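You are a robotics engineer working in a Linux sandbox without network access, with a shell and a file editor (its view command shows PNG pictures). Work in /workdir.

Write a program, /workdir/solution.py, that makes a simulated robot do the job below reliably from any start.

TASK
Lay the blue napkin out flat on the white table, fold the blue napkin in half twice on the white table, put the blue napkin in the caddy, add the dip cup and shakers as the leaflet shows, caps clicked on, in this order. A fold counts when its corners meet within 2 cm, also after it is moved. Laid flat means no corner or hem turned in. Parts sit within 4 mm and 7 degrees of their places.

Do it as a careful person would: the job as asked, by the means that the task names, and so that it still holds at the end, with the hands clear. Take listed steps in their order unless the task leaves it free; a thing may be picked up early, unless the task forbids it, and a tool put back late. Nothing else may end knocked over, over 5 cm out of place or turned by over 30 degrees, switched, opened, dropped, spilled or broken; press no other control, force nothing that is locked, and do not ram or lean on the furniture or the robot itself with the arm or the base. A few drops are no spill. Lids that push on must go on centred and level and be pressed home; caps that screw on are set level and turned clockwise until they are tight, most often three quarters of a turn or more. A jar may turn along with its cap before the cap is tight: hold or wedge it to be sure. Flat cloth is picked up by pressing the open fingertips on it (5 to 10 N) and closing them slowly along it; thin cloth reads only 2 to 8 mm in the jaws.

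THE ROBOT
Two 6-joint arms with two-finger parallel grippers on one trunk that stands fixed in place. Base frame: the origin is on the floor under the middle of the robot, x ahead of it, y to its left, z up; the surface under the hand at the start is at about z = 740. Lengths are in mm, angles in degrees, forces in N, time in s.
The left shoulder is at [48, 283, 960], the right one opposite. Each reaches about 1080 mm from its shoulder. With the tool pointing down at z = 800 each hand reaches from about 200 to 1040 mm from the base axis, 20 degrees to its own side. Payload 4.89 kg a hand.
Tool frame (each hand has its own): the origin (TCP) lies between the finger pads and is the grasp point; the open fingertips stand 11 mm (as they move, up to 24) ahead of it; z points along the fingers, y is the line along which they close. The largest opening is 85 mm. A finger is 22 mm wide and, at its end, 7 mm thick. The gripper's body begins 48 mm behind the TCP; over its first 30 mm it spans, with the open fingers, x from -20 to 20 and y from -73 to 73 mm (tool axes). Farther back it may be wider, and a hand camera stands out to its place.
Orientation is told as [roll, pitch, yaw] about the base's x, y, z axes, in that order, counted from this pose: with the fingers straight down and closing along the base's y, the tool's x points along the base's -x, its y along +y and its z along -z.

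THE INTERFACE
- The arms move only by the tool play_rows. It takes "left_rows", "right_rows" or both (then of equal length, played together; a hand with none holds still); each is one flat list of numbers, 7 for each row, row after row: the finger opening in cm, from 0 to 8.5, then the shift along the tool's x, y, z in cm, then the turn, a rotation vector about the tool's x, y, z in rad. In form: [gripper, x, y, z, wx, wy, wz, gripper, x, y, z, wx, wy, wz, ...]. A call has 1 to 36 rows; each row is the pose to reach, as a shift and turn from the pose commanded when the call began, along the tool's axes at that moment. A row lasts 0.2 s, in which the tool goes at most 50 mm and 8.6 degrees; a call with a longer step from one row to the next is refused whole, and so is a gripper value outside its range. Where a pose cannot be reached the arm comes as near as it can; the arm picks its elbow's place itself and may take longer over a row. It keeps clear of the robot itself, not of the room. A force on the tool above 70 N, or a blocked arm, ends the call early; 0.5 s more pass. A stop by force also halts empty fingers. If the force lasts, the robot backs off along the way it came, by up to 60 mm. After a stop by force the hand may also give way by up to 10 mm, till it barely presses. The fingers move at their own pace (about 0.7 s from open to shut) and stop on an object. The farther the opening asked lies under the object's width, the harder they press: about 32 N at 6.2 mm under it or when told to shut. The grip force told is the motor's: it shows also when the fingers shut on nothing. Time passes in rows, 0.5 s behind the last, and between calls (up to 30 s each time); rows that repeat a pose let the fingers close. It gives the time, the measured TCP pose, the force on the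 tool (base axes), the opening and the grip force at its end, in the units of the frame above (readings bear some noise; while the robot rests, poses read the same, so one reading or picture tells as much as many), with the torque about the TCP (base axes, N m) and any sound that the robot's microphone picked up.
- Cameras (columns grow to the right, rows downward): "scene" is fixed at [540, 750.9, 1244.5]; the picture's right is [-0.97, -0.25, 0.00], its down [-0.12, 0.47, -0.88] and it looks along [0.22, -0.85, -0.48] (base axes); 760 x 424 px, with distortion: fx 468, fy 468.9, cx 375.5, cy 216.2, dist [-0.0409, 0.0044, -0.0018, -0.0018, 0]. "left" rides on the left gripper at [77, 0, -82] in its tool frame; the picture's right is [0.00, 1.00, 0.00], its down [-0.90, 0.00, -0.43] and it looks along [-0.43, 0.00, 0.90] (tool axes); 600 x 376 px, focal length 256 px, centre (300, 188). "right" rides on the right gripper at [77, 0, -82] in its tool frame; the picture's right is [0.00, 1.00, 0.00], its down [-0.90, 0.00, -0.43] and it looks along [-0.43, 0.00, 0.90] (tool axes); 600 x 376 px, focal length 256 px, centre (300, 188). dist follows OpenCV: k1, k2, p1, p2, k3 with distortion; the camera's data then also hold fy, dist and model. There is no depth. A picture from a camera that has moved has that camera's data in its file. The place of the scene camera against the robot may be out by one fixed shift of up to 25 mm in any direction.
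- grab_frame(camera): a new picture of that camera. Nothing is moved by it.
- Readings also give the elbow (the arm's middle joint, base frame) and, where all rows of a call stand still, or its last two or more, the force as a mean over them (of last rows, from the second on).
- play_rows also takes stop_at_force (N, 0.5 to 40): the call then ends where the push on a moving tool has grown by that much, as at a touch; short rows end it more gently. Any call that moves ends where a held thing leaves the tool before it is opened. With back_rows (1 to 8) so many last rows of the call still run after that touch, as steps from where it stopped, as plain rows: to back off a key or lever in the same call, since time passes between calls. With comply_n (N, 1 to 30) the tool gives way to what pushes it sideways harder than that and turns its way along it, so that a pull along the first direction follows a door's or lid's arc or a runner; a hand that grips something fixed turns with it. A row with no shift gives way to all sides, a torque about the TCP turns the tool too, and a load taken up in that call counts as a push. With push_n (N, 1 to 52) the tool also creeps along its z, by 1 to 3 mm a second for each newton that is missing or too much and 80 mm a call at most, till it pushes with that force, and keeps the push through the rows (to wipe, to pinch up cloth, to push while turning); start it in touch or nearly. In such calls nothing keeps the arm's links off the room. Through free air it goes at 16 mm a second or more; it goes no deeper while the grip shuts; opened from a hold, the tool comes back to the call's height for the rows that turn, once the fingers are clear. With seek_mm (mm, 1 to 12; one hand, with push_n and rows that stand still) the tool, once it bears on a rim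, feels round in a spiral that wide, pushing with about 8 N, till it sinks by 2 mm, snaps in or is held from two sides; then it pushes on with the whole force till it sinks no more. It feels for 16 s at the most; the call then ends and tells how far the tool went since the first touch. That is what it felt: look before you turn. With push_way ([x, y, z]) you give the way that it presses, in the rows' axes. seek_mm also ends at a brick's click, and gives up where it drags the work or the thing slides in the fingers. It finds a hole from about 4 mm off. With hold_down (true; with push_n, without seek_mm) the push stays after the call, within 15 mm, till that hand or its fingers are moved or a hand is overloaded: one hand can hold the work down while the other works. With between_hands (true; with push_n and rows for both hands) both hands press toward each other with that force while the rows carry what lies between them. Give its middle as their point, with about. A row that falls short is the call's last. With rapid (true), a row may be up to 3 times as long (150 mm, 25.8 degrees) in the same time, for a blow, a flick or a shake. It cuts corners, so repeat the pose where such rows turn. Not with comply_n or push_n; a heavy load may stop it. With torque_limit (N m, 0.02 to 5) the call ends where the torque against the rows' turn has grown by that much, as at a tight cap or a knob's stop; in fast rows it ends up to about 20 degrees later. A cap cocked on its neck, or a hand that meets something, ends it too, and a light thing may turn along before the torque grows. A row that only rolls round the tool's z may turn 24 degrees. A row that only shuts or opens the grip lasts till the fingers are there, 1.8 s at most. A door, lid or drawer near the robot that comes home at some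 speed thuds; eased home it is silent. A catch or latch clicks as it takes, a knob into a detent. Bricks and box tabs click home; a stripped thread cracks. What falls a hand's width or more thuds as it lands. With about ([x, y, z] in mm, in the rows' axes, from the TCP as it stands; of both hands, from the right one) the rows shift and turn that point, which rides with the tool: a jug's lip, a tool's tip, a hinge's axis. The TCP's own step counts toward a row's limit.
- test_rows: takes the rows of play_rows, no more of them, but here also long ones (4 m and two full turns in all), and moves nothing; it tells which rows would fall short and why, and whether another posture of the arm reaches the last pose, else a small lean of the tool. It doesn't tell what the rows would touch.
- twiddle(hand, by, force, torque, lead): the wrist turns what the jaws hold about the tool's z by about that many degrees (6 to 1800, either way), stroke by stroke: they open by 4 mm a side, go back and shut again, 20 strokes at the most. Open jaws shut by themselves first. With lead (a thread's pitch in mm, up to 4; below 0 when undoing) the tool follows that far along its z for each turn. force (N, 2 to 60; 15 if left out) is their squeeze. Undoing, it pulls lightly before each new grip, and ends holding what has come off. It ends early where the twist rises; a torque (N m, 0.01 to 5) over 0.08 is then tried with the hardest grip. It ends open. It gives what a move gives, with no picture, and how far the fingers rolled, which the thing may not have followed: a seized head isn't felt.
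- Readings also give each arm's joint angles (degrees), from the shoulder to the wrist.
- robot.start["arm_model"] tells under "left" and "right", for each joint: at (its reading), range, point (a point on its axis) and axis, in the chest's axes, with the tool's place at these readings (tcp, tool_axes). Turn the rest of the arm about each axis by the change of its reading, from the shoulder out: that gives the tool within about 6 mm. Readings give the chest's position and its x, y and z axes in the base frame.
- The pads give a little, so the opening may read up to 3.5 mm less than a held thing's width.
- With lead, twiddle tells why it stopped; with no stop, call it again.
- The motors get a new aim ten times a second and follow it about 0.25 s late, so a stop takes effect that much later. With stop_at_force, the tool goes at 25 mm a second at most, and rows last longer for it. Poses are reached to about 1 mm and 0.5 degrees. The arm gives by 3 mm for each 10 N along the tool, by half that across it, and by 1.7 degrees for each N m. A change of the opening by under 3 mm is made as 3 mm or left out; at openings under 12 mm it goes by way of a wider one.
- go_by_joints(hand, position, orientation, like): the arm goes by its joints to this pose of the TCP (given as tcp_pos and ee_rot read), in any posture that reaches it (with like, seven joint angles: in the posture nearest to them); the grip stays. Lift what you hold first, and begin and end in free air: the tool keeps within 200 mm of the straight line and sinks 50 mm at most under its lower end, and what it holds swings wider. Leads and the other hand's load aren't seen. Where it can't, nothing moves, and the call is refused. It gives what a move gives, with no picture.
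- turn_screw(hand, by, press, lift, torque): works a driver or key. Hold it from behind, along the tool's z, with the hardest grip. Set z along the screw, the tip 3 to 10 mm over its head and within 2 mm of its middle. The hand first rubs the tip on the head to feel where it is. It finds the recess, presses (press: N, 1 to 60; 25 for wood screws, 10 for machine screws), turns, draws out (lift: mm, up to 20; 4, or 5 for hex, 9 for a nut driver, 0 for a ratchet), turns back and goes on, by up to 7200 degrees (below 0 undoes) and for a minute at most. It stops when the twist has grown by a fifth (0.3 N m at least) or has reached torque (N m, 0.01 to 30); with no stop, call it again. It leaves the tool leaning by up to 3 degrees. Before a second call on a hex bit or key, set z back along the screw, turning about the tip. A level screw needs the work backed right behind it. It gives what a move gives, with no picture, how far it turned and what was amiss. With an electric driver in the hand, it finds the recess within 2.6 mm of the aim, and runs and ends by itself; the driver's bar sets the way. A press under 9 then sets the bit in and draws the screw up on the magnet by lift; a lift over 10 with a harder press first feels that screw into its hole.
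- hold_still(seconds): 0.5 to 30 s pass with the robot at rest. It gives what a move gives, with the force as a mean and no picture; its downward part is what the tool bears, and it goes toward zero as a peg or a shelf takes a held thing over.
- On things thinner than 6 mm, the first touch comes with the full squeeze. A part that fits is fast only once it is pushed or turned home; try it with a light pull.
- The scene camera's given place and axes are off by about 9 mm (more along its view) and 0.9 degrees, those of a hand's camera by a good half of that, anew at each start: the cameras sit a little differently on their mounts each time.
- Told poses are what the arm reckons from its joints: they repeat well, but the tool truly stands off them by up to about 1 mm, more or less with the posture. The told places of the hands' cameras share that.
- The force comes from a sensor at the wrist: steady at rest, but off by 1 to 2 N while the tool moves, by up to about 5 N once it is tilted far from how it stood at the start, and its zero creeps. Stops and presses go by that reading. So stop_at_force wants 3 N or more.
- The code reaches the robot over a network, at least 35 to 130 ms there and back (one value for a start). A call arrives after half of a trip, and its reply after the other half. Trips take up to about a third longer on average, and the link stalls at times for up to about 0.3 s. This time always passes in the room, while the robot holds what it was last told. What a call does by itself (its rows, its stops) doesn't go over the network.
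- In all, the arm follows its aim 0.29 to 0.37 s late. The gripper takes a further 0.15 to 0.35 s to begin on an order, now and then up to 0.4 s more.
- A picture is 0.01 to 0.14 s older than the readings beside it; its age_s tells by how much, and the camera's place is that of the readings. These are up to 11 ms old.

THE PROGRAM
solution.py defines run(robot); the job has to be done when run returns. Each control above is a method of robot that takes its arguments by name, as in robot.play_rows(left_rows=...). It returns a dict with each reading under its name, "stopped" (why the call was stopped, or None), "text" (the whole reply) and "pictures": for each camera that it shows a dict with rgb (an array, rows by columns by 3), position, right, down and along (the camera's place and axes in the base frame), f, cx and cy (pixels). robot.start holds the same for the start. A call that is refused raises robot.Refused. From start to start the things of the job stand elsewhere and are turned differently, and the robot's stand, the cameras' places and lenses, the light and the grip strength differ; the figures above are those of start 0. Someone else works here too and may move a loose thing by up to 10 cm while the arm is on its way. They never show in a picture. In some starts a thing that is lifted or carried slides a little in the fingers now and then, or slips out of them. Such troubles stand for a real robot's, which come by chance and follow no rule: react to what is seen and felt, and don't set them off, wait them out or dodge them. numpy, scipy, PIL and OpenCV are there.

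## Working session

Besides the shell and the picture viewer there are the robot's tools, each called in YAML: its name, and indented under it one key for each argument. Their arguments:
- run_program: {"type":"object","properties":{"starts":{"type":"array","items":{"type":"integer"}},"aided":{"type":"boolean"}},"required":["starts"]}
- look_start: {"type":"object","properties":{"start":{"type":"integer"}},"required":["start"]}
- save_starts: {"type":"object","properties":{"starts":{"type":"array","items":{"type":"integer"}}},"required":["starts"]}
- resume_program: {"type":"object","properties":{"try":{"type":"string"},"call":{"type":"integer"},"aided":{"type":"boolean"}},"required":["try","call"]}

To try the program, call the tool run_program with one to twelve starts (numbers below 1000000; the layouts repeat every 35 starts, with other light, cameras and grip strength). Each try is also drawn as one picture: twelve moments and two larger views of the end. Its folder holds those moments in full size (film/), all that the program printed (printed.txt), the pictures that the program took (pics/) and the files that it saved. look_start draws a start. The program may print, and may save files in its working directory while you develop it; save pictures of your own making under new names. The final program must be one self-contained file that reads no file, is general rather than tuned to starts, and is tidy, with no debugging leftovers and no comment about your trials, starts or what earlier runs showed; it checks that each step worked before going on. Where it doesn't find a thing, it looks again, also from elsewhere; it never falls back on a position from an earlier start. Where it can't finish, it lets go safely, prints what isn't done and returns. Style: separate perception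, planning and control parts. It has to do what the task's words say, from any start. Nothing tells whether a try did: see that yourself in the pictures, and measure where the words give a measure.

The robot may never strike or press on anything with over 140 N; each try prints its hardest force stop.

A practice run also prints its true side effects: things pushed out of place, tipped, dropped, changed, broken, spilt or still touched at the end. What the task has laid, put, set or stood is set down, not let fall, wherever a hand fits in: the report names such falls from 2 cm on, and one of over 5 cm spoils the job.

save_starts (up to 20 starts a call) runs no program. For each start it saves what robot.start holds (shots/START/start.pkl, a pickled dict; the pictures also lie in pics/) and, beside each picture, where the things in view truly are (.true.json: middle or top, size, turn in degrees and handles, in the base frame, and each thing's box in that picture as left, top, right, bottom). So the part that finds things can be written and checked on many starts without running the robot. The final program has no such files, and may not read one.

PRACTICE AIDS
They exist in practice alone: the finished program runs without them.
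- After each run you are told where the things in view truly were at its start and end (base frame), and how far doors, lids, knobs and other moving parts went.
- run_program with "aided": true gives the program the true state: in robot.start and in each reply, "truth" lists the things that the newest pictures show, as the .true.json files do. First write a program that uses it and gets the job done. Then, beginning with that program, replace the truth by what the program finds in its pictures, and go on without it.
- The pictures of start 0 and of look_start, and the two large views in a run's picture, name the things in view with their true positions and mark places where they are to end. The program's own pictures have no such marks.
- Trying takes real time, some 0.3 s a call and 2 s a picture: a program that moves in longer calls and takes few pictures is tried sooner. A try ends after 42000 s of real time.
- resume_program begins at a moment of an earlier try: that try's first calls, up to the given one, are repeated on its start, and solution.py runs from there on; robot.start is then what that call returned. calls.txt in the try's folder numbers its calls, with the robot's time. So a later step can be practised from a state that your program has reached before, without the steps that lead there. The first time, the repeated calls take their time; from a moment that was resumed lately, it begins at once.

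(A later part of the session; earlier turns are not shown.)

View /workdir/dev/a.jpg

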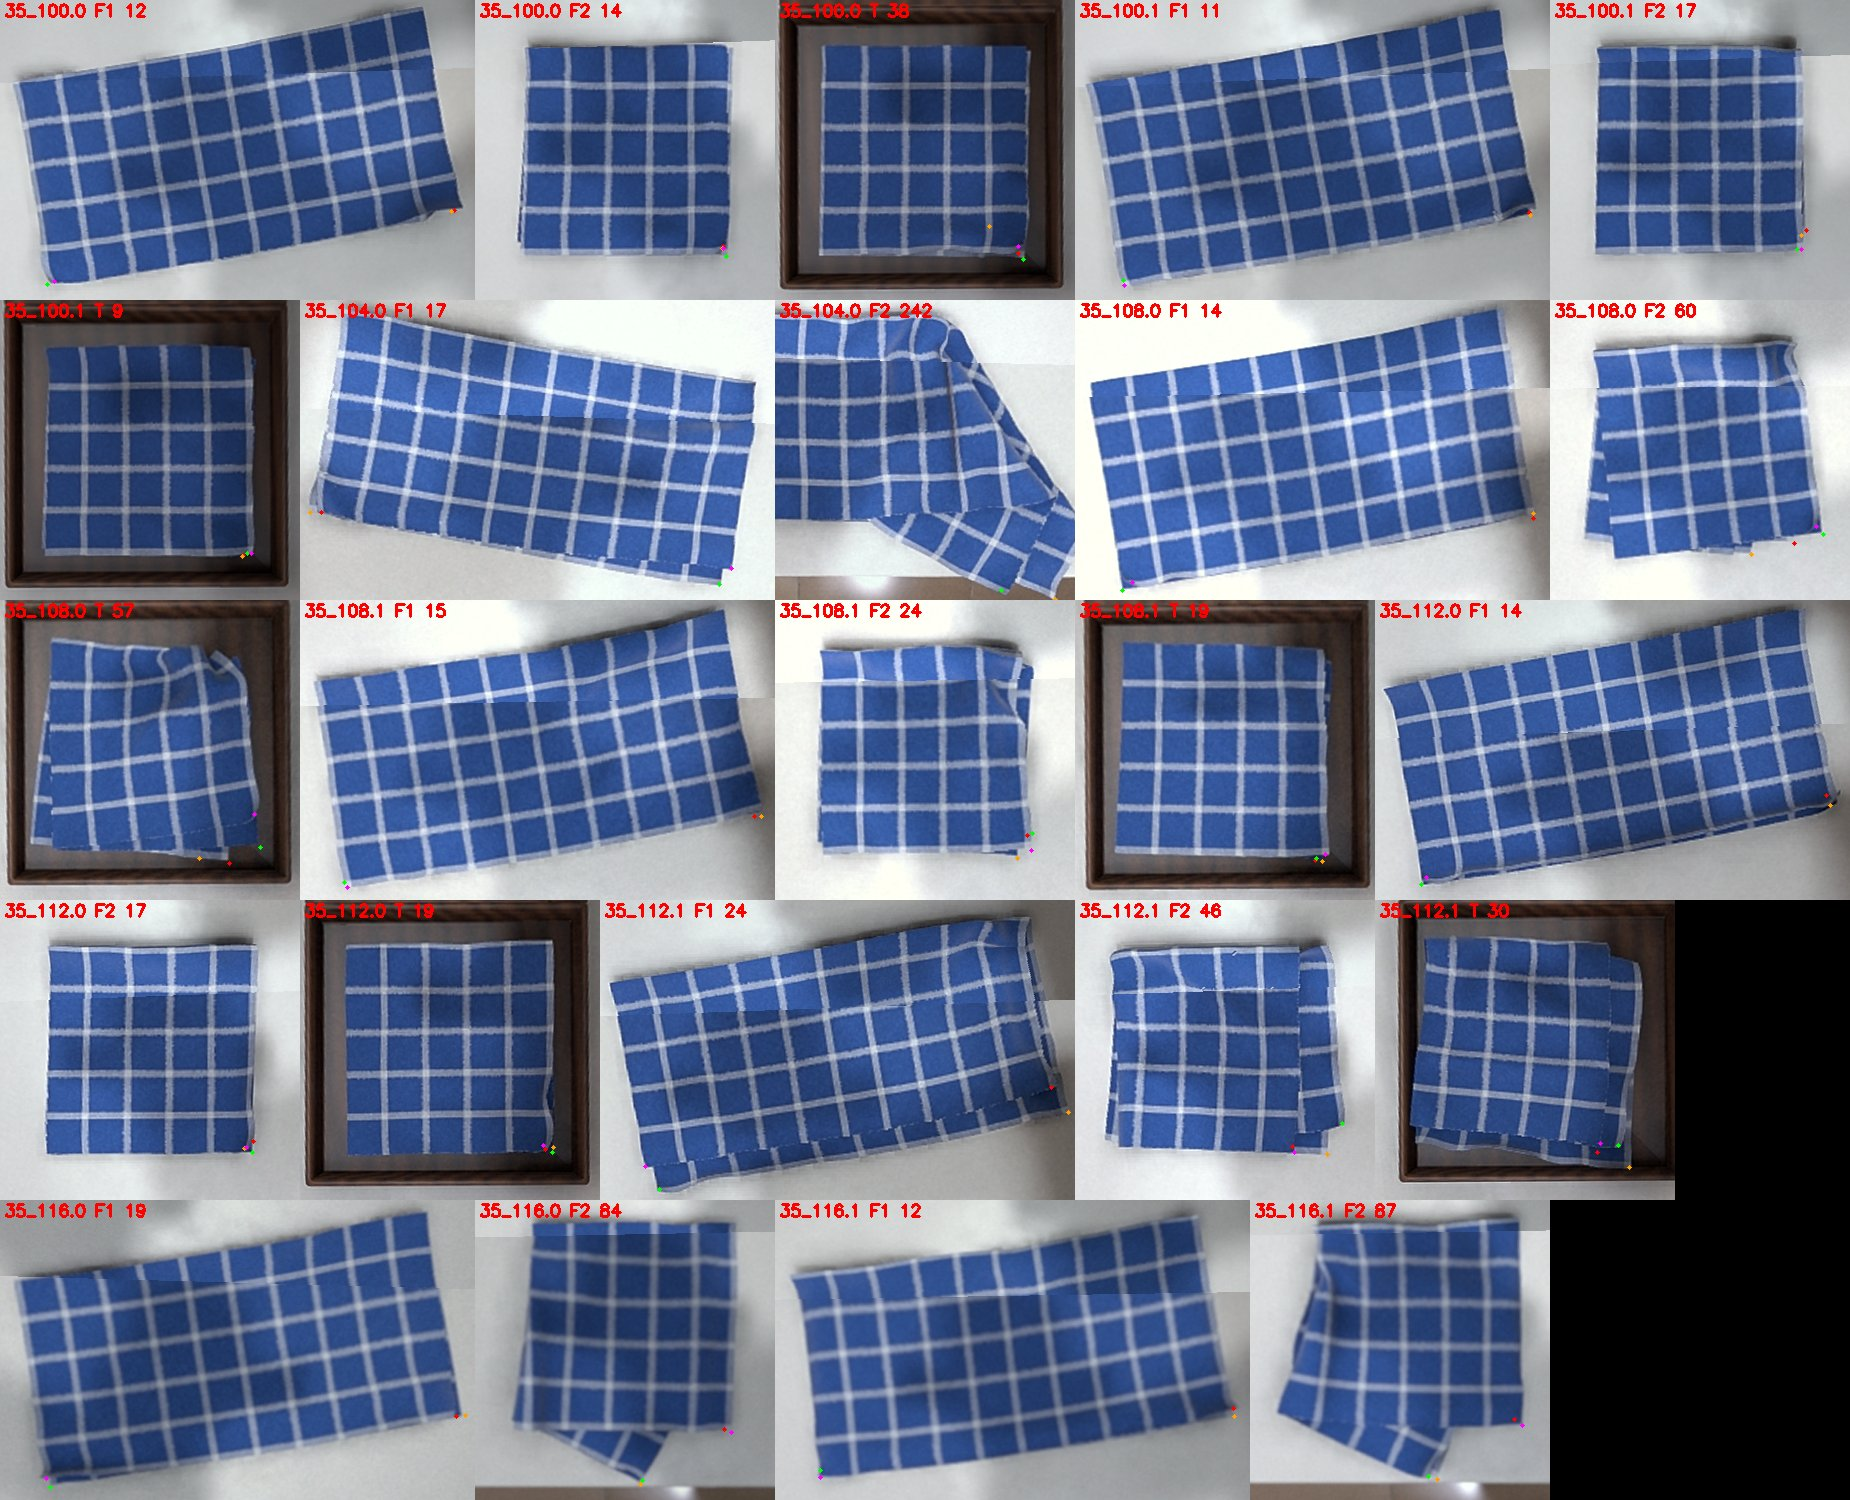

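```bash
cd /workdir && wc -l src/*.py && cat src/a_head.py src/c_planning.py
```

```text
  150 src/a_head.py
  461 src/b_perception.py
  344 src/c_planning.py
  553 src/d_control.py
  180 src/e_job.py
 1688 total
"""Lay the napkin flat, fold it twice, put it in the caddy, add the cup and the capped shakers.

Lengths are in mm and angles in degrees, in the robot's base frame.
The parts of this file: geometry, perception, planning, control, the job.
"""
import itertools
from collections import Counter
from dataclasses import dataclass, replace

import cv2
import numpy as np
from scipy.ndimage import map_coordinates, maximum_filter1d, uniform_filter1d
from scipy.optimize import least_squares
from scipy.spatial.transform import Rotation

HANDS = ("left", "right")
SIDE = {"left": 1, "right": -1}
OTHER = {"left": "right", "right": "left"}
TABLE_Z = 740.0
OPEN = 85.0

NAPKIN_SIDE = 333.0
STRIPE_PITCH = 33.2
STRIPE_HALF_WIDTH = 2.5

CADDY_HALF = np.array([140.0, 108.0])
CADDY_TOP = TABLE_Z + 27
TRAY_MIDDLE = (-32.0, 0.0)
TRAY_HALF = 102.0
TRAY_FLOOR = TABLE_Z + 5
WELL_FLOOR = TABLE_Z + 8

CUP, SALT, PEPPER, CAP = "dip cup", "salt shaker", "pepper shaker", "shaker cap"
KINDS = (CUP, SALT, PEPPER, CAP, CAP)
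HEIGHT = {CUP: 44.0, SALT: 70.0, PEPPER: 70.0, CAP: 16.0}
PART_RADIUS = 20.0
CAP_FOOT = WELL_FLOOR + 60

# The leaflet's order and places, in the caddy's frame (x towards the wells).
WELLS = {CUP: (108.0, 0.0), SALT: (108.0, 74.0), PEPPER: (108.0, -74.0)}


class Setback(Exception):
    """A step did not work; it can be tried again after a new look."""


class GiveUp(Exception):
    """The job cannot be finished."""


# --------------------------------------------------------------------------------------
# Geometry
# --------------------------------------------------------------------------------------

def vec(*numbers):
    return np.array(numbers, float)


def norm(v):
    return np.linalg.norm(v, axis=-1)


def unit(v):
    return v / np.maximum(norm(v), 1e-9)[..., None]


def left_of(v):
    return np.stack([-v[..., 1], v[..., 0]], -1)


def heading(degrees):
    angle = np.radians(degrees)
    return np.stack([np.cos(angle), np.sin(angle)], -1)


def bearing(v):
    """The direction of v, from -90 to 270."""
    return 90 + np.degrees(np.arctan2(-v[0], v[1]))


def at_height(xy, z):
    xy = np.asarray(xy, float)
    return np.concatenate([xy, np.broadcast_to(z, xy.shape[:-1])[..., None]], -1)


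def turn(rotation_vector):
    return Rotation.from_rotvec(np.radians(rotation_vector)).as_matrix()


FINGERS_DOWN = np.diag([-1.0, 1.0, -1.0])


@dataclass(frozen=True)
class Pose:
    """A hand's pose: turned by yaw about the vertical, then tilted about a level axis."""

    xy: np.ndarray
    z: float
    yaw: float = 0.0
    opening: float = OPEN
    tilt: np.ndarray = (0.0, 0.0)

    @classmethod
    def from_numbers(cls, n):
        return cls(n[:2], n[2], n[3], n[4], n[5:])

    def numbers(self):
        return vec(*self.xy, self.z, self.yaw, self.opening, *self.tilt)

    def position(self):
        return vec(*self.xy, self.z)

    def axes(self):
        return turn([*self.tilt, 0]) @ turn([0, 0, self.yaw]) @ FINGERS_DOWN

    def but(self, **changes):
        return replace(self, **changes)

    def raised(self, by):
        return self.but(z=self.z + by)


@dataclass
class Caddy:
    middle: np.ndarray
    angle: float

    def to_base(self, local):
        local, ahead = np.asarray(local, float), heading(self.angle)
        return self.middle + local[..., :1] * ahead + local[..., 1:] * left_of(ahead)

    def to_local(self, xy):
        ahead = heading(self.angle)
        return (xy - self.middle) @ np.stack([ahead, left_of(ahead)], 1)

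    def distance(self, xy):
        return norm(np.maximum(abs(self.to_local(xy)) - CADDY_HALF, 0))


@dataclass(eq=False)
class Part:
    kind: str
    xy: np.ndarray
    foot: float = TABLE_Z

    @property
    def top(self):
        return self.foot + HEIGHT[self.kind]


# --------------------------------------------------------------------------------------
# Planning
# --------------------------------------------------------------------------------------

ARM_BASE = {hand: vec(60, 420 * SIDE[hand], 960) for hand in HANDS}
REST = {hand: Pose(vec(420, 430 * SIDE[hand]), 1020) for hand in HANDS}
CAMERA = vec(77, 0, -82)
FINGERTIP = 22.0
TRAVEL_Z = 890.0

GRIP_HEIGHT = {CUP: 45.0, SALT: 48.0, PEPPER: 48.0, CAP: 24.5}
AROUND_PART = 58.0
ON_PART = 34.0
SEATING_YAW = 90.0

PINCH_Z = TABLE_Z + 32
PINCH_WIDTH = 40.0
HEM_DEPTH = 13.0
HEM_INSET = 30.0
TOP_LAYER_DEPTH = 28.0
NAPKIN_MARGIN = 10.0
V = dict(b1=0, tilt1=0, d2=0, tilt2=0, pinch2=(4, 14), lean=6)


@dataclass
class Pinch:
    """Press the open fingers on the cloth, move by `slide`, then shut while moving by `shift`."""

    pose: Pose
    slide: np.ndarray = (0.0, 0.0)
    shift: np.ndarray = (0.0, 0.0)


@dataclass
class Table:
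    front: float
    left_end: float
    work_y: float

    @property
    def back(self):
        """The far side of the strip in which the napkin is worked."""
        return self.front + NAPKIN_MARGIN + NAPKIN_SIDE

    def spot(self, depth, aside=0.0):
        return vec(self.front + depth, self.work_y + aside)

    def is_in_the_way(self, part):
        return part.xy[1] < self.work_y + 290

    def is_by_leaflet(self, xy):
        return (xy[..., 0] > self.back) & (xy[..., 1] < self.work_y + 135)


def wrist_joints(hand, pose):
    """Where the arm's three wrist joints are, from the forearm's end to the hand."""
    pointing = pose.axes()[:, 2]
    last = pose.position() - 242 * pointing
    x, y, _ = last - ARM_BASE[hand]
    swing = np.arctan2(y, x) + SIDE[hand] * np.arcsin(127 / max(np.hypot(x, y), 127))
    aside = at_height(left_of(heading(np.degrees(swing))), 0.0)
    middle = last - 100 * unit(np.cross(pointing, aside))
    return np.array([middle + 127 * SIDE[hand] * aside, middle, last])


def within_reach(hand, pose):
    """Whether the upper arm and forearm together span the way to the wrist."""
    return norm(wrist_joints(hand, pose)[0] - ARM_BASE[hand]) < 806


def arms_clear(poses):
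    left, right = (wrist_joints(hand, poses[hand]) for hand in HANDS)
    return norm(left[:, None] - right).min() > 140


def made_reachable(hand, pose):
    """The pose, leant away from the shoulder and then drawn in, no more than is needed."""
    outward = unit(pose.xy - ARM_BASE[hand][:2])
    for step in range(80):
        candidate = pose.but(tilt=pose.tilt - left_of(outward) * 2 * min(step, 18),
                             xy=pose.xy - outward * 10 * max(step - 18, 0))
        if within_reach(hand, candidate):
            break
    return candidate


def nearer_hand(xy):
    return "left" if xy[1] > 0 else "right"


def viewing_pose(xy, distance, slant, yaw=0.0):
    """A pose whose camera sees this spot of the table clear of the fingers."""
    ahead = heading(yaw)
    pose = Pose(xy, TABLE_Z, yaw, tilt=left_of(ahead) * (15.5 - slant))
    down, forward = heading(slant)
    position = pose.position() - distance * at_height(ahead * forward, -down) - pose.axes() @ CAMERA
    return pose.but(xy=position[:2], z=position[2])


def closing_along(direction, preferred=0.0):
    """The yaw nearest to the preferred one at which the fingers close along this direction."""
    return (bearing(direction) - preferred) % 180 - 90 + preferred


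def hand_frame(offsets, yaw):
    """Distances across the fingers and along their closing line."""
    return abs(offsets @ np.stack([heading(yaw), left_of(heading(yaw))], 1))


def finger_room(scene, part, xy, yaw):
    """The gap round the open hand, were it to grip the part at this spot."""
    grip_z = part.foot + GRIP_HEIGHT[part.kind]
    boxes = ((grip_z - FINGERTIP, (11, AROUND_PART / 2 + 10)), (grip_z + 8, (20, 68)))
    gaps = [norm(np.maximum(hand_frame(other.xy - xy, yaw) - half, 0)) - PART_RADIUS
            for other in scene.parts if other is not part
            for bottom, half in boxes if other.top > bottom - 5]
    tips = xy + np.array([a * 11 * heading(yaw) + b * left_of(heading(yaw))
                          for a in (-1, 0, 1) for b in (-37, -25, 25, 37)])
    if part.foot < TRAY_FLOOR:
        gaps.append(scene.caddy.distance(tips).min())
    if scene.napkin:
        gaps.append(scene.napkin.distance(tips).min())
    return min(gaps + [30.0])


def plan_grip_yaw(scene, part):
    """The yaw with most room for the fingers, or None if the part is hemmed in."""
    yaw = max(range(-90, 91, 5), key=lambda a: finger_room(scene, part, part.xy, a) - abs(a) / 30)
    return yaw if finger_room(scene, part, part.xy, yaw) > 2 else None


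def can_pick(hand, xy):
    return within_reach(hand, Pose(xy, TRAVEL_Z))


def plan_free_spot(scene, part, yaw, spots, liked):
    """The spot with most room round it; among roomy ones, the nearest to the liked one."""
    def room(xy):
        gaps = [norm(other.xy - xy) for other in scene.parts if other is not part]
        gaps.append(scene.napkin.distance(xy[None])[0] + 25 if scene.napkin else np.inf)
        return min(gaps + [95, 55 + 4 * finger_room(scene, part, xy, yaw)])

    return max(spots, key=lambda xy: room(xy) - 0.02 * norm(xy - liked))


def plan_parking(scene, part, yaw):
    table = scene.table
    spots = Area((table.front + 45, table.work_y + 325), (table.front + 400, table.left_end - 38), 12)
    reached = [xy for xy in spots.cells.reshape(-1, 2) if can_pick("left", xy)]
    return plan_free_spot(scene, part, yaw, reached, part.xy)


def plan_relay(scene, part, yaw):
    """A spot that both hands reach."""
    table = scene.table
    spots = Area(table.spot(110, -130), table.spot(230, 130), 20).cells.reshape(-1, 2)
    reached = [xy for xy in spots if all(can_pick(hand, xy) for hand in HANDS)]
    return plan_free_spot(scene, part, yaw, reached, table.spot(170, -80))


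def clear_height(scene, part, points, yaw):
    """The lowest height at which the carried part's foot and the hand pass these points."""
    height = np.where(scene.caddy.distance(points) < 45, CADDY_TOP, TABLE_Z)
    if scene.napkin:
        near = scene.napkin.distance(points) < 35
        height = np.maximum(height, np.where(near, TABLE_Z + 58, TABLE_Z))
    for other in scene.parts:
        if other is not part:
            local = hand_frame(points - other.xy, yaw)
            for half, below in (((42, 56), 0), ((48, 88), GRIP_HEIGHT[part.kind] + 8)):
                near = (local < half).all(-1)
                height = np.maximum(height, np.where(near, other.top - below, TABLE_Z))
    return height + 13


def plan_carry(scene, part, hand, goal, yaw):
    """A low way to the goal, round things rather than over them: points and foot heights."""
    def way(via):
        corners = (part.xy, via, goal)
        points = np.vstack([np.linspace(a, b, int(norm(b - a) / 20) + 2)[:-1]
                            for a, b in zip(corners, corners[1:])] + [goal])
        return points, maximum_filter1d(clear_height(scene, part, points, yaw), 3)

    table = scene.table
    low, high = np.minimum(part.xy, goal) - 120, np.maximum(part.xy, goal) + 120
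    low[0], high[0] = table.front + 35, table.back - 50
    high[1] = min(high[1], table.left_end - 35)
    vias = [xy for xy in Area(low, high, 35).cells.reshape(-1, 2) if can_pick(hand, xy)]
    return min(map(way, [(part.xy + goal) / 2] + vias), key=lambda w: (w[1] - TABLE_Z + 10).sum())


def can_pinch(scene, hand, pose):
    """Whether the fingers land on the table there, with the hand clear of everything else."""
    table = scene.table
    ahead, aside = abs(heading(pose.yaw))
    tips, body = 11 * ahead + (pose.opening / 2 + 7) * aside, 20 * ahead + 73 * aside
    x, y = pose.xy
    before_leaflet = (x + tips < table.back + 12 and x + body < table.back + 42
                      or y > table.work_y + 200)
    return (x > table.front + 5 and before_leaflet
            and within_reach(hand, pose.raised(30))
            and scene.caddy.distance(pose.xy) > 30
            and all(norm(part.xy - pose.xy) > 65 for part in scene.parts))


def tip_pinch(napkin, tip):
    inward = napkin.inward(tip)
    return Pose(tip + 12 * inward, PINCH_Z + 4, closing_along(inward), 36)


def plan_tip_pinch(scene, hand, merit, avoid=()):
    """The pinch at the outline's point of highest merit that the hand can get at, or None."""
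    napkin = scene.napkin
    for tip in napkin.outline[np.argsort(-merit)][::3]:
        if all(norm(tip - spot) > 50 for spot in avoid):
            pose = tip_pinch(napkin, tip)
            if can_pinch(scene, hand, pose):
                return Pinch(pose)
    return None


def side_corner_merit(napkin, held):
    """For a napkin dragged out from one point: how far each outline point stands out sideways."""
    reach = norm(napkin.outline - held)
    trailing = napkin.outline[reach.argmax()]
    sideways = abs((napkin.outline - trailing) @ left_of(unit(held - trailing)))
    return sideways + 3 * napkin.sharpness() - 5 * np.maximum(220 - reach, 0)


def plan_hem_pinches(scene):
    """Two-handed pinches across the napkin's hems; long ones facing the robot come first.

    Where the napkin is mostly doubled, both fingers go on the cloth to take the top layer alone.
    """
    napkin, plans = scene.napkin, []
    depth = HEM_DEPTH if napkin.cover > 0.57 else TOP_LAYER_DEPTH
    facing_bonus = np.clip(250 * (1 - napkin.cover), 10, 50)
    for start, end in napkin.hems():
        along = unit(end - start)
        inward = left_of(along)
        spots = [napkin.edge_point(xy, -inward) + depth * inward
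                 for xy in (start + HEM_INSET * along, end - HEM_INSET * along)]
        for left, right in (spots, spots[::-1]):
            askew = bearing(left - right) - 90
            poses = {hand: Pose(xy, PINCH_Z, closing_along(inward, askew / 2 - 20 * SIDE[hand]), 38)
                     for hand, xy in zip(HANDS, (left, right))}
            if (abs(askew) < 105 and arms_clear(poses)
                    and all(can_pinch(scene, hand, pose) for hand, pose in poses.items())):
                plans.append((norm(end - start) + facing_bonus * inward[0], poses))
    plans.sort(key=lambda plan: -plan[0])
    return [{hand: Pinch(pose) for hand, pose in poses.items()} for _, poses in plans]


def plan_pull(scene):
    """First and last poses that pull an open napkin up to the table's front, if it's far off."""
    napkin = scene.napkin
    near_right, _, _, near_left = napkin.corners()
    wipes = {}
    for hand, share in zip(HANDS, (0.85, 0.15)):
        hem = napkin.edge_point(near_right + share * (near_left - near_right), -napkin.ahead)
        start = Pose(hem + 35 * napkin.ahead, PINCH_Z - 3, 0.0, PINCH_WIDTH)
        spare = max(hem[0] - scene.table.front - NAPKIN_MARGIN, 0)
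        wipes[hand] = start, start.but(xy=start.xy - (spare, 0))
    return wipes if max(norm(a.xy - b.xy) for a, b in wipes.values()) > 8 else None


def plan_stroke(scene, hand, mark):
    """A first and a last pose between which the fingers spread and one sweeps out over the hem."""
    start = Pose(mark.place - np.clip(2 * mark.short + 18, 40, 76) * mark.outward, PINCH_Z - 3,
                 closing_along(mark.outward, -20 * SIDE[hand]), 0)
    for held_back in range(0, 17, 4):
        end = start.but(xy=mark.place - (38 + held_back) * mark.outward, opening=80)
        if can_pinch(scene, hand, end):
            return start, end
    return None


def plan_smoothing(scene, marks, strokes):
    """Strokes for the worst curls, one for each hand if both fit. Counts them in `strokes`."""
    wipes = {}
    for index in sorted(range(len(marks)), key=lambda i: -marks[i].short / (1 + strokes[i])):
        mark = marks[index]
        if mark.short < 6 or strokes[index] >= 2:
            continue
        if mark.place[0] > scene.table.back + 8 and not wipes and plan_pull(scene):
            return plan_pull(scene)
        hand = nearer_hand(mark.place - scene.napkin.middle)
        stroke = hand not in wipes and plan_stroke(scene, hand, mark)
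        if stroke and wipes:
            beside = wipes[OTHER[hand]][1]
            if (norm(beside.xy - stroke[1].xy) < 215
                    or not arms_clear({hand: stroke[1], OTHER[hand]: beside})):
                continue
        if stroke:
            wipes[hand] = stroke
            strokes[index] += 1
    return wipes


def plan_first_fold(napkin):
    """Pinches on the middles of the left and right hems."""
    return {hand: Pinch(Pose(end - HEM_DEPTH * outward - V["b1"] * napkin.ahead, PINCH_Z,
                             closing_along(left_of(outward), -90 * SIDE[hand]), PINCH_WIDTH))
            for hand, (end, outward) in zip(HANDS, napkin.crease_ends(False))}


def crease_hand(table):
    """The hand that reaches over the other for the second fold with more room between them."""
    return OTHER[nearer_hand(table.spot(0))]


def plan_second_fold(napkin, far_hand):
    """Pinches on the middles of the crease and of the open side, whose two layers are shoved up."""
    (crease, ahead), (hems, _) = napkin.crease_ends(True)
    yaw, lean = bearing(ahead), V["lean"] * left_of(ahead)
    far = Pose(crease - 10 * ahead, PINCH_Z, yaw - 180 * SIDE[far_hand], PINCH_WIDTH, lean)
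    xy = hems - V["pinch2"][0] * ahead + V["d2"] * SIDE[far_hand] * left_of(ahead)
    near = Pose(xy, PINCH_Z, yaw, PINCH_WIDTH, -lean)
    return {far_hand: Pinch(far), OTHER[far_hand]: Pinch(near, slide=V["pinch2"][1] * ahead)}


def plan_scoop(napkin):
    """A pinch across the far edge that takes all layers: the outer finger sweeps them inward."""
    edge = napkin.edge_point(napkin.middle + napkin.ahead * napkin.size[0] / 2, napkin.ahead)
    pose = Pose(edge - 2 * napkin.ahead, PINCH_Z, closing_along(napkin.ahead, 90), 32, 3 * napkin.left)
    return Pinch(pose, shift=-14 * napkin.ahead)


def plan_top_pinch(scene, hand, avoid):
    """A pinch with both fingers on the cloth, which takes its top layer alone; None if none fits."""
    napkin, caddy = scene.napkin, scene.caddy
    spots = Area(napkin.middle - 200, napkin.middle + 200, 10).cells.reshape(-1, 2)
    spots = spots[napkin.distance(spots) == 0]
    depths = norm(spots[:, None] - napkin.outline).min(1)
    for xy in spots[np.argsort(abs(depths - 40) + 0.1 * spots[:, 0])]:
        if any(norm(xy - spot) < 30 for spot in avoid):
            continue
        pose = Pose(xy, PINCH_Z + 12, 0.0, PINCH_WIDTH)
        in_tray = abs(caddy.to_local(xy) - TRAY_MIDDLE).max() < TRAY_HALF - 40
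        if in_tray and within_reach(hand, pose.raised(150)) or can_pinch(scene, hand, pose):
            return Pinch(pose)
    return None
```

```bash
cd /workdir && cat src/d_control.py | head -420
```

```text
# --------------------------------------------------------------------------------------
# Control
# --------------------------------------------------------------------------------------

def wavering(track):
    """Rows that stand quite still would each wait for the fingers, so they waver a little."""
    return [pose.but(xy=pose.xy + 0.02 * (row % 2)) for row, pose in enumerate(track)]


class Arms:
    """Moves the hands through poses given in the base frame."""

    def __init__(self, robot):
        self.robot = robot
        self.readings = dict(robot.start)
        self.opening = {hand: OPEN for hand in HANDS}
        self.snaps_heard = 0

    def pose(self, hand):
        position = vec(*self.readings[hand + "_tcp_pos"])
        rotation = Rotation.from_euler("xyz", self.readings[hand + "_ee_rot"], degrees=True)
        up = rotation.apply([0, 0, 1])
        tilt = unit(left_of(up[:2])) * np.degrees(np.arctan2(norm(up[:2]), up[2]))
        ahead = turn([*-tilt, 0]) @ rotation.apply([1, 0, 0])
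        lowest = -180 - 30 * SIDE[hand]
        yaw = lowest + (bearing(ahead) - lowest) % 360
        return Pose(position[:2], position[2], yaw, self.opening[hand], tilt)

    def width(self, hand):
        return self.readings[hand + "_grip_width"]

    @staticmethod
    def rows(start, poses):
        axes, numbers = start.axes(), []
        for pose in poses:
            numbers += [np.clip(pose.opening, 0, OPEN) / 10,
                        *(pose.position() - start.position()) @ axes / 10,
                        *Rotation.from_matrix(axes.T @ pose.axes()).as_rotvec()]
        return [float(number) for number in numbers]

    def can_reach(self, poses):
        rows = {hand + "_rows": self.rows(self.pose(hand), [pose]) for hand, pose in poses.items()}
        try:
            return "every row is in reach" in self.robot.test_rows(**rows)["text"]
        except self.robot.Refused:
            return False

    def play(self, tracks, **options):
        """Play one pose per row and hand. Returns the last reply."""
        starts = {hand: self.pose(hand) for hand in tracks}
        for first in range(0, len(next(iter(tracks.values()))), 36):
            chunks = {hand: track[first:first + 36] for hand, track in tracks.items()}
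            rows = {hand + "_rows": self.rows(starts[hand], chunks[hand]) for hand in tracks}
            try:
                reply = self.robot.play_rows(**rows, **options)
            except self.robot.Refused as refusal:
                raise Setback(f"a move was refused ({refusal})")
            self.readings.update(reply)
            self.snaps_heard += "snap" in reply["text"]
            starts = {hand: chunk[-1] for hand, chunk in chunks.items()}
            self.opening.update({hand: pose.opening for hand, pose in starts.items()})
            if reply["stopped"]:
                break
        return reply

    def move(self, ways, step=45.0, **options):
        """Go through waypoints, the hands in step. Returns whether a touch ended the move."""
        tracks = {hand: [] for hand in ways}
        before = np.array([self.pose(hand).numbers() for hand in ways])
        for poses in zip(*ways.values()):
            after = np.array([made_reachable(h, p).numbers() for h, p in zip(ways, poses)])
            change = after - before
            turning = abs(change[:, 3]) + norm(change[:, 5:])
            count = int(max((norm(change[:, :3]) / step).max(), (turning / 8).max())) + 1
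            for numbers in np.linspace(before, after, count + 1)[1:]:
                for track, row in zip(tracks.values(), numbers):
                    track.append(Pose.from_numbers(row))
            before = after
        stopped = self.play(tracks, **options)["stopped"]
        if stopped and "as much as was asked" in stopped:
            return True
        if stopped:
            raise Setback(stopped)
        if any(norm(self.pose(h).position() - t[-1].position()) > 25 for h, t in tracks.items()):
            raise Setback("a hand fell short of its way")
        return False

    def go(self, hand, *way, **options):
        return self.move({hand: way}, **options)

    def go_exactly(self, hand, pose):
        for _ in range(3):
            if norm(self.pose(hand).position() - pose.position()) > 0.5:
                self.go(hand, pose)

    def travel(self, goals):
        """Go to the goals above everything that stands on the table."""
        ways = {}
        for hand, goal in goals.items():
            here = self.pose(hand)
            ways[hand] = [pose.but(z=max(pose.z, TRAVEL_Z)) for pose in (here, goal)] + [goal]
        self.move(ways)

    def rest(self, *hands):
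        goals = {h: REST[h] for h in hands or HANDS
                 if norm(self.pose(h).position() - REST[h].position()) > 20}
        if goals:
            self.travel(goals)

    def set_opening(self, hands, opening):
        self.play({hand: [self.pose(hand).but(opening=opening)] * 3 for hand in hands})

    def push(self, hand, force, **options):
        """Press along the fingers on the spot."""
        self.play({hand: [self.pose(hand)] * 6}, push_n=force, **options)


class Scene:
    """What is known of the table and the things on it, and the looks that keep it current."""

    def __init__(self, arms):
        self.arms = arms
        self.mounts = {hand: np.zeros(6) for hand in HANDS}
        self.caddy = self.table = self.napkin = None
        self.parts = []
        self.seated = []

    def look(self, hand, pose=None):
        if pose:
            self.arms.travel({hand: pose})
        picture = self.arms.robot.grab_frame(camera=hand)["pictures"][hand]
        return View(hand, picture, self.mounts[hand])

    def search_caddy(self):
        self.arms.rest("left")
        for y in (-340, -220, -460, -80):
            view = self.look("right", viewing_pose(vec(690, y), 420, 5))
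            caddy = find_caddy(view)
            fit = caddy and fit_caddy([view], caddy, self.mounts, ["right"])
            if fit:
                return fit[0], view
        raise GiveUp("the caddy was not found")

    def calibrate(self):
        """Find the caddy and the table's front, and each camera's true place on its hand."""
        for _ in range(3):
            caddy, first = self.search_caddy()
            middle = caddy.middle
            near = [first] + [self.look("right", viewing_pose(middle, *how))
                              for how in ((330, 8, 70), (290, 35, 0), (330, 8, -70), (360, 0, -125))]
            self.arms.rest("right")
            far = [self.look("left", Pose(middle + (dx, dy), z, yaw)) for dx, dy, z, yaw in
                   ((-220, 170, 980, -35), (-90, 220, 1000, -115), (-90, 190, 900, -70))]
            fit = fit_caddy(near + far, caddy, self.mounts, HANDS)
            if fit:
                self.caddy, self.mounts = fit
                near_side = self.caddy.middle[0] - CADDY_HALF[0]
                front = find_table_edge(near, (near_side - 200, middle[1] - 250),
                                        (near_side - 22, middle[1] + 250), 0)
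                if front:
                    self.table = Table(front, None, self.caddy.middle[1] + CADDY_HALF[1] + 250)
                    return
        raise GiveUp("the caddy and the table's edge could not be measured")

    def see_caddy(self):
        """Measure the caddy's place anew from close by. Returns the view."""
        for _ in range(3):
            view = self.look("right", viewing_pose(self.caddy.to_base((50, 0)), 270, 12))
            fit = fit_caddy([view], self.caddy, self.mounts)
            if fit and norm(fit[0].middle - self.caddy.middle) < 25:
                self.caddy = fit[0]
                return view
            self.caddy = self.search_caddy()[0]
        raise Setback("the caddy could not be measured")

    def napkin_area(self, y):
        return Area((self.table.front - 8, y - 420), (self.table.front + 540, y + 420))

    def see_napkin(self, z=TABLE_Z + 2):
        """Look at the napkin where it was last known, then along the whole table."""
        table = self.table
        places = [self.napkin.middle[1]] if self.napkin else []
        places += [table.work_y, table.work_y + 300, self.caddy.middle[1]]
        while places:
            y = places.pop(0)
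            hand = nearer_hand(vec(0, y))
            self.arms.rest(OTHER[hand])
            views = [self.look(hand, viewing_pose(vec(table.front + depth, y), 340, slant))
                     for depth, slant in ((100, 5), (290, 0))]
            self.napkin = find_napkin(views, self.napkin_area(y), z)
            if self.napkin and abs(self.napkin.middle[1] - y) > 130 and len(places) < 6:
                places = [self.napkin.middle[1]] + [y] * (len(places) + 1)
            elif self.napkin:
                self.arms.rest(hand)
                return self.napkin
        raise GiveUp("the napkin was not found on the table")

    def scan(self, hand, ys, nudge):
        self.arms.rest(OTHER[hand])
        depths = (130, 240, 350)
        return [self.look(hand, Pose(vec(self.table.front + depth, y) + nudge, 915))
                for k, y in enumerate(ys) for depth in (depths[::-1] if k % 2 else depths)]

    def see_parts(self, everywhere=True):
        """Find the parts that aren't seated yet. Returns whether all of them were found."""
        table = self.table
        wanted = list(KINDS)
        for part in self.seated:
            wanted.remove(part.kind)
        sweeps = [("left", (150, 430), (0, 0)), ("left", (290, -10), (-45, 0))]
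        if everywhere:
            sweeps += [("right", (-170, -480), (-45, 0)), ("left", (520, 220), (40, 0))]
        views = []
        for hand, asides, nudge in sweeps:
            views += self.scan(hand, table.work_y + vec(*asides), vec(*nudge))
            if table.left_end is None:
                table.left_end = find_table_edge(views, table.spot(20, 400), table.spot(450, 800), 1)
            ys = [view.position[1] for view in views]
            top = min(max(ys) + 250, table.left_end or np.inf)
            area = Area((table.front, min(ys) - 220), (table.front + 520, top))
            bare = ~table.is_by_leaflet(area.cells)
            if self.napkin:
                bare &= self.napkin.distance(area.cells) > 0
            found = find_parts(views, area, bare, wanted)
            if len(found) == len(wanted) and table.left_end:
                break
        if table.left_end is None:
            raise GiveUp("the table's left end was not found")
        self.parts = self.seated + found
        return len(found) == len(wanted)


class PartHandling:
    """Picks up, carries, sets down and seats the cup, the shakers and the caps."""

    def __init__(self, arms, scene):
        self.arms, self.scene = arms, scene

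    def holding_pose(self, part, xy, foot, yaw, opening=ON_PART):
        return Pose(xy, foot + GRIP_HEIGHT[part.kind], yaw, opening)

    def pick(self, hand, part, yaw):
        arms = self.arms
        arms.rest(OTHER[hand])
        for back in (0, 25):
            above = Pose(part.xy - back * heading(yaw), max(part.top + 62, 860), yaw)
            xy = pinpoint(self.scene.look(hand, above), part, 14)
            if xy is not None:
                break
        else:
            raise Setback(f"the {part.kind} is no longer where it was seen")
        part.xy = xy
        grip = self.holding_pose(part, xy, part.foot, yaw, AROUND_PART)
        arms.go(hand, grip.but(z=max(part.top, TABLE_Z + 70) + FINGERTIP + 10))
        if arms.go(hand, grip, stop_at_force=8):
            raise Setback(f"the fingers met something beside the {part.kind}")
        arms.go_exactly(hand, grip)
        arms.set_opening([hand], ON_PART)
        self.check_hold(hand, part)

    def check_hold(self, hand, part):
        if not 36 < self.arms.width(hand) < 42.5:
            raise Setback(f"the {part.kind} is not in the fingers")

    def carry(self, hand, part, goal, yaw, foot):
        points, heights = plan_carry(self.scene, part, hand, goal, yaw)
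        heights = np.append(heights[:-3], np.maximum(heights[-3:], foot))
        way = [self.holding_pose(part, xy, z, yaw) for xy, z in zip(points, heights)]
        above = self.holding_pose(part, goal, foot, yaw)
        self.arms.go(hand, *way, above, step=30)
        self.check_hold(hand, part)
        return above

    def let_go(self, hand):
        self.arms.set_opening([hand], AROUND_PART - 4)
        here = self.arms.pose(hand)
        self.arms.go(hand, here.but(z=max(here.z + 30, TRAVEL_Z)))

    def shift(self, hand, part, plan_spot):
        """Stand the part elsewhere on the table."""
        yaw = plan_grip_yaw(self.scene, part)
        if yaw is None:
            raise Setback(f"there is no room to grip the {part.kind}")
        goal = plan_spot(self.scene, part, yaw)
        self.pick(hand, part, yaw)
        self.set_down(hand, part, goal, yaw)

    def set_down(self, hand, part, goal, yaw):
        above = self.carry(hand, part, goal, yaw, TABLE_Z + 13)
        self.arms.go(hand, above.raised(-15), stop_at_force=4)
        self.let_go(hand)
        part.xy, part.foot = goal, TABLE_Z

    def bring_near(self, part):
        """Stand the part in the table's middle, unless the right hand can take it where it is."""
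        roomy = finger_room(self.scene, part, part.xy, SEATING_YAW) > 8
        if not (roomy and can_pick("right", part.xy)):
            self.shift("left" if can_pick("left", part.xy) else "right", part, plan_relay)

    def insert(self, part, xy, rim, seat):
        """Lower the part past the rim on to its seat, feeling for the way in if it catches."""
        arms = self.arms
        self.pick("right", part, SEATING_YAW)
        above = self.carry("right", part, xy, SEATING_YAW, rim + 9)
        arms.go_exactly("right", above)

        def gap():
            return arms.pose("right").z - GRIP_HEIGHT[part.kind] - seat

        if arms.go("right", above.raised(seat - rim - 14), stop_at_force=4) and gap() > 3.5:
            arms.push("right", 10, seek_mm=5)
        part.xy = xy
        if not -4 < gap() < 0.6 * (rim - seat):
            arms.go("right", arms.pose("right").but(z=above.z))
            self.set_down("right", part, plan_relay(self.scene, part, SEATING_YAW), SEATING_YAW)
            raise Setback(f"the {part.kind} did not go in")
        self.let_go("right")
        part.foot = seat

    def see_at(self, kind, xy, foot):
        """The exact place of such a part, if it sits at this spot and height."""
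        for back in (0, 30):
            above = Pose(xy - back * heading(SEATING_YAW), foot + HEIGHT[kind] + 70, SEATING_YAW)
            seen = pinpoint(self.scene.look("right", above), Part(kind, xy, foot), 8)
            if seen is not None and norm(seen - xy) < 4:
                return seen
        return None

    def press_cap(self, xy):
        """Press the cap home with the shut fingertips."""
        above = Pose(xy, CAP_FOOT + HEIGHT[CAP] + FINGERTIP + 14, SEATING_YAW, 0)
        self.arms.go("right", *[above.raised(20)] * 4, above)
        self.arms.go("right", above.raised(-20), stop_at_force=5)
        self.arms.push("right", 52)
        self.arms.play({"right": [self.arms.pose("right").raised(up) for up in (20, 40, 60)]})

    def recover(self):
        """After a setback: set down what a hand still holds, and lift the hands clear."""
        for hand in HANDS:
            here = self.arms.pose(hand)
            if here.opening <= ON_PART < self.arms.width(hand) - 2:
                self.arms.go(hand, here.but(z=TABLE_Z + FINGERTIP), stop_at_force=4)
            if here.z < TRAVEL_Z - 5:
                self.let_go(hand)


class ClothHandling:
    """Pinches, spreads, folds and carries the napkin."""

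    def __init__(self, arms, scene):
        self.arms, self.scene = arms, scene
        self.pinched_in_vain = []

    def holds(self, hand):
        return self.arms.opening[hand] == 0 and self.arms.width(hand) > 0.4

    def pinch(self, pinches, force=7):
        arms = self.arms
        arms.travel({hand: pinch.pose.raised(60) for hand, pinch in pinches.items()})
        arms.move({hand: [pinch.pose.raised(10), pinch.pose] for hand, pinch in pinches.items()})
        sliding = any(norm(vec(*pinch.slide)) for pinch in pinches.values())
        to_sink = max(pinch.pose.z for pinch in pinches.values()) - PINCH_Z
        stages = [(0, 0)] * int(4 + to_sink / 2) + [(s, 0) for s in (0.25, 0.5, 0.75, 1, 1, 1) if sliding]
        stages += [(1, shut) for shut in np.minimum(np.arange(1, 9) / 6, 1)]
        tracks = {}
        for hand, pinch in pinches.items():
            here = arms.pose(hand)
            tracks[hand] = wavering([
                here.but(xy=here.xy + slid * vec(*pinch.slide) + shut * vec(*pinch.shift),
                         opening=pinch.pose.opening * (1 - shut)) for slid, shut in stages])
        arms.play(tracks, push_n=force)
        missed = [hand for hand in pinches if not self.holds(hand)]
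        if missed:
            self.pinched_in_vain += [pinches[hand].pose.xy for hand in missed]
            raise Setback(f"the {missed[0]} hand pinched no cloth")
        arms.move({hand: [arms.pose(hand).raised(12)] for hand in pinches})

    def let_go(self, hands, opening=PINCH_WIDTH):
        self.arms.set_opening(hands, opening)
        self.arms.move({hand: [self.arms.pose(hand).raised(90)] for hand in hands})

    def follow(self, hand, way, yaw=0.0, **options):
        """Carry the cloth through (xy, z) points."""
        self.arms.go(hand, *[Pose(xy, z, yaw, 0) for xy, z in way], **options)

    def sweep(self, way, span, yaws, **options):
        """Carry the cloth, the hands `span` apart, through (middle, z, skew, lean) points."""
        self.arms.move({hand: [Pose(xy + SIDE[hand] * span / 2 * heading(90 + skew), z,
                                    yaws[hand] + skew, 0, (0.0, lean)) for xy, z, skew, lean in way]
                        for hand in HANDS}, **options)

    def span(self):
        return self.arms.pose("left").xy - self.arms.pose("right").xy

    def lift_and_square(self, clear, height, turn_with_cloth=True):
        """Lift straight to `clear`, then bring the hands side by side. Returns their yaws."""
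        here = {hand: self.arms.pose(hand) for hand in HANDS}
        middle, span = (here["left"].xy + here["right"].xy) / 2, self.span()
        askew = bearing(span) - 90
        yaws = {hand: here[hand].yaw - askew if turn_with_cloth else 0.0 for hand in HANDS}
        goal = self.scene.table.spot(60)
        ways = {hand: [here[hand].but(z=clear)] for hand in HANDS}
        for share, hand in itertools.product((0.25, 0.5, 0.75, 1), HANDS):
            xy = (middle + share * (goal - middle)
                  + SIDE[hand] * norm(span) / 2 * heading(90 + askew * (1 - share)))
            ways[hand].append(Pose(xy, clear + np.sqrt(share) * (height - clear),
                                   here[hand].yaw + share * (yaws[hand] - here[hand].yaw), 0,
                                   (1 - share) * here[hand].tilt))
        self.arms.move(ways, step=40)
        return yaws

    def draw_on_to_table(self, span, yaws, depth):
        """Let the cloth hang in front of the table, then draw it flat over the table's edge."""
        table = self.scene.table
        way = [(-64, 1070), (-64, 900), (-4, 810), (96, 790), (depth - 15, 775), (depth, 769)]
        self.sweep([(table.spot(x), z, 0, 0) for x, z in way], span, yaws, step=38)
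        self.let_go(HANDS, 26)

    def pull_taut(self, yaws, most):
        """Move the hands apart until the cloth between them pulls. Returns their distance."""
```

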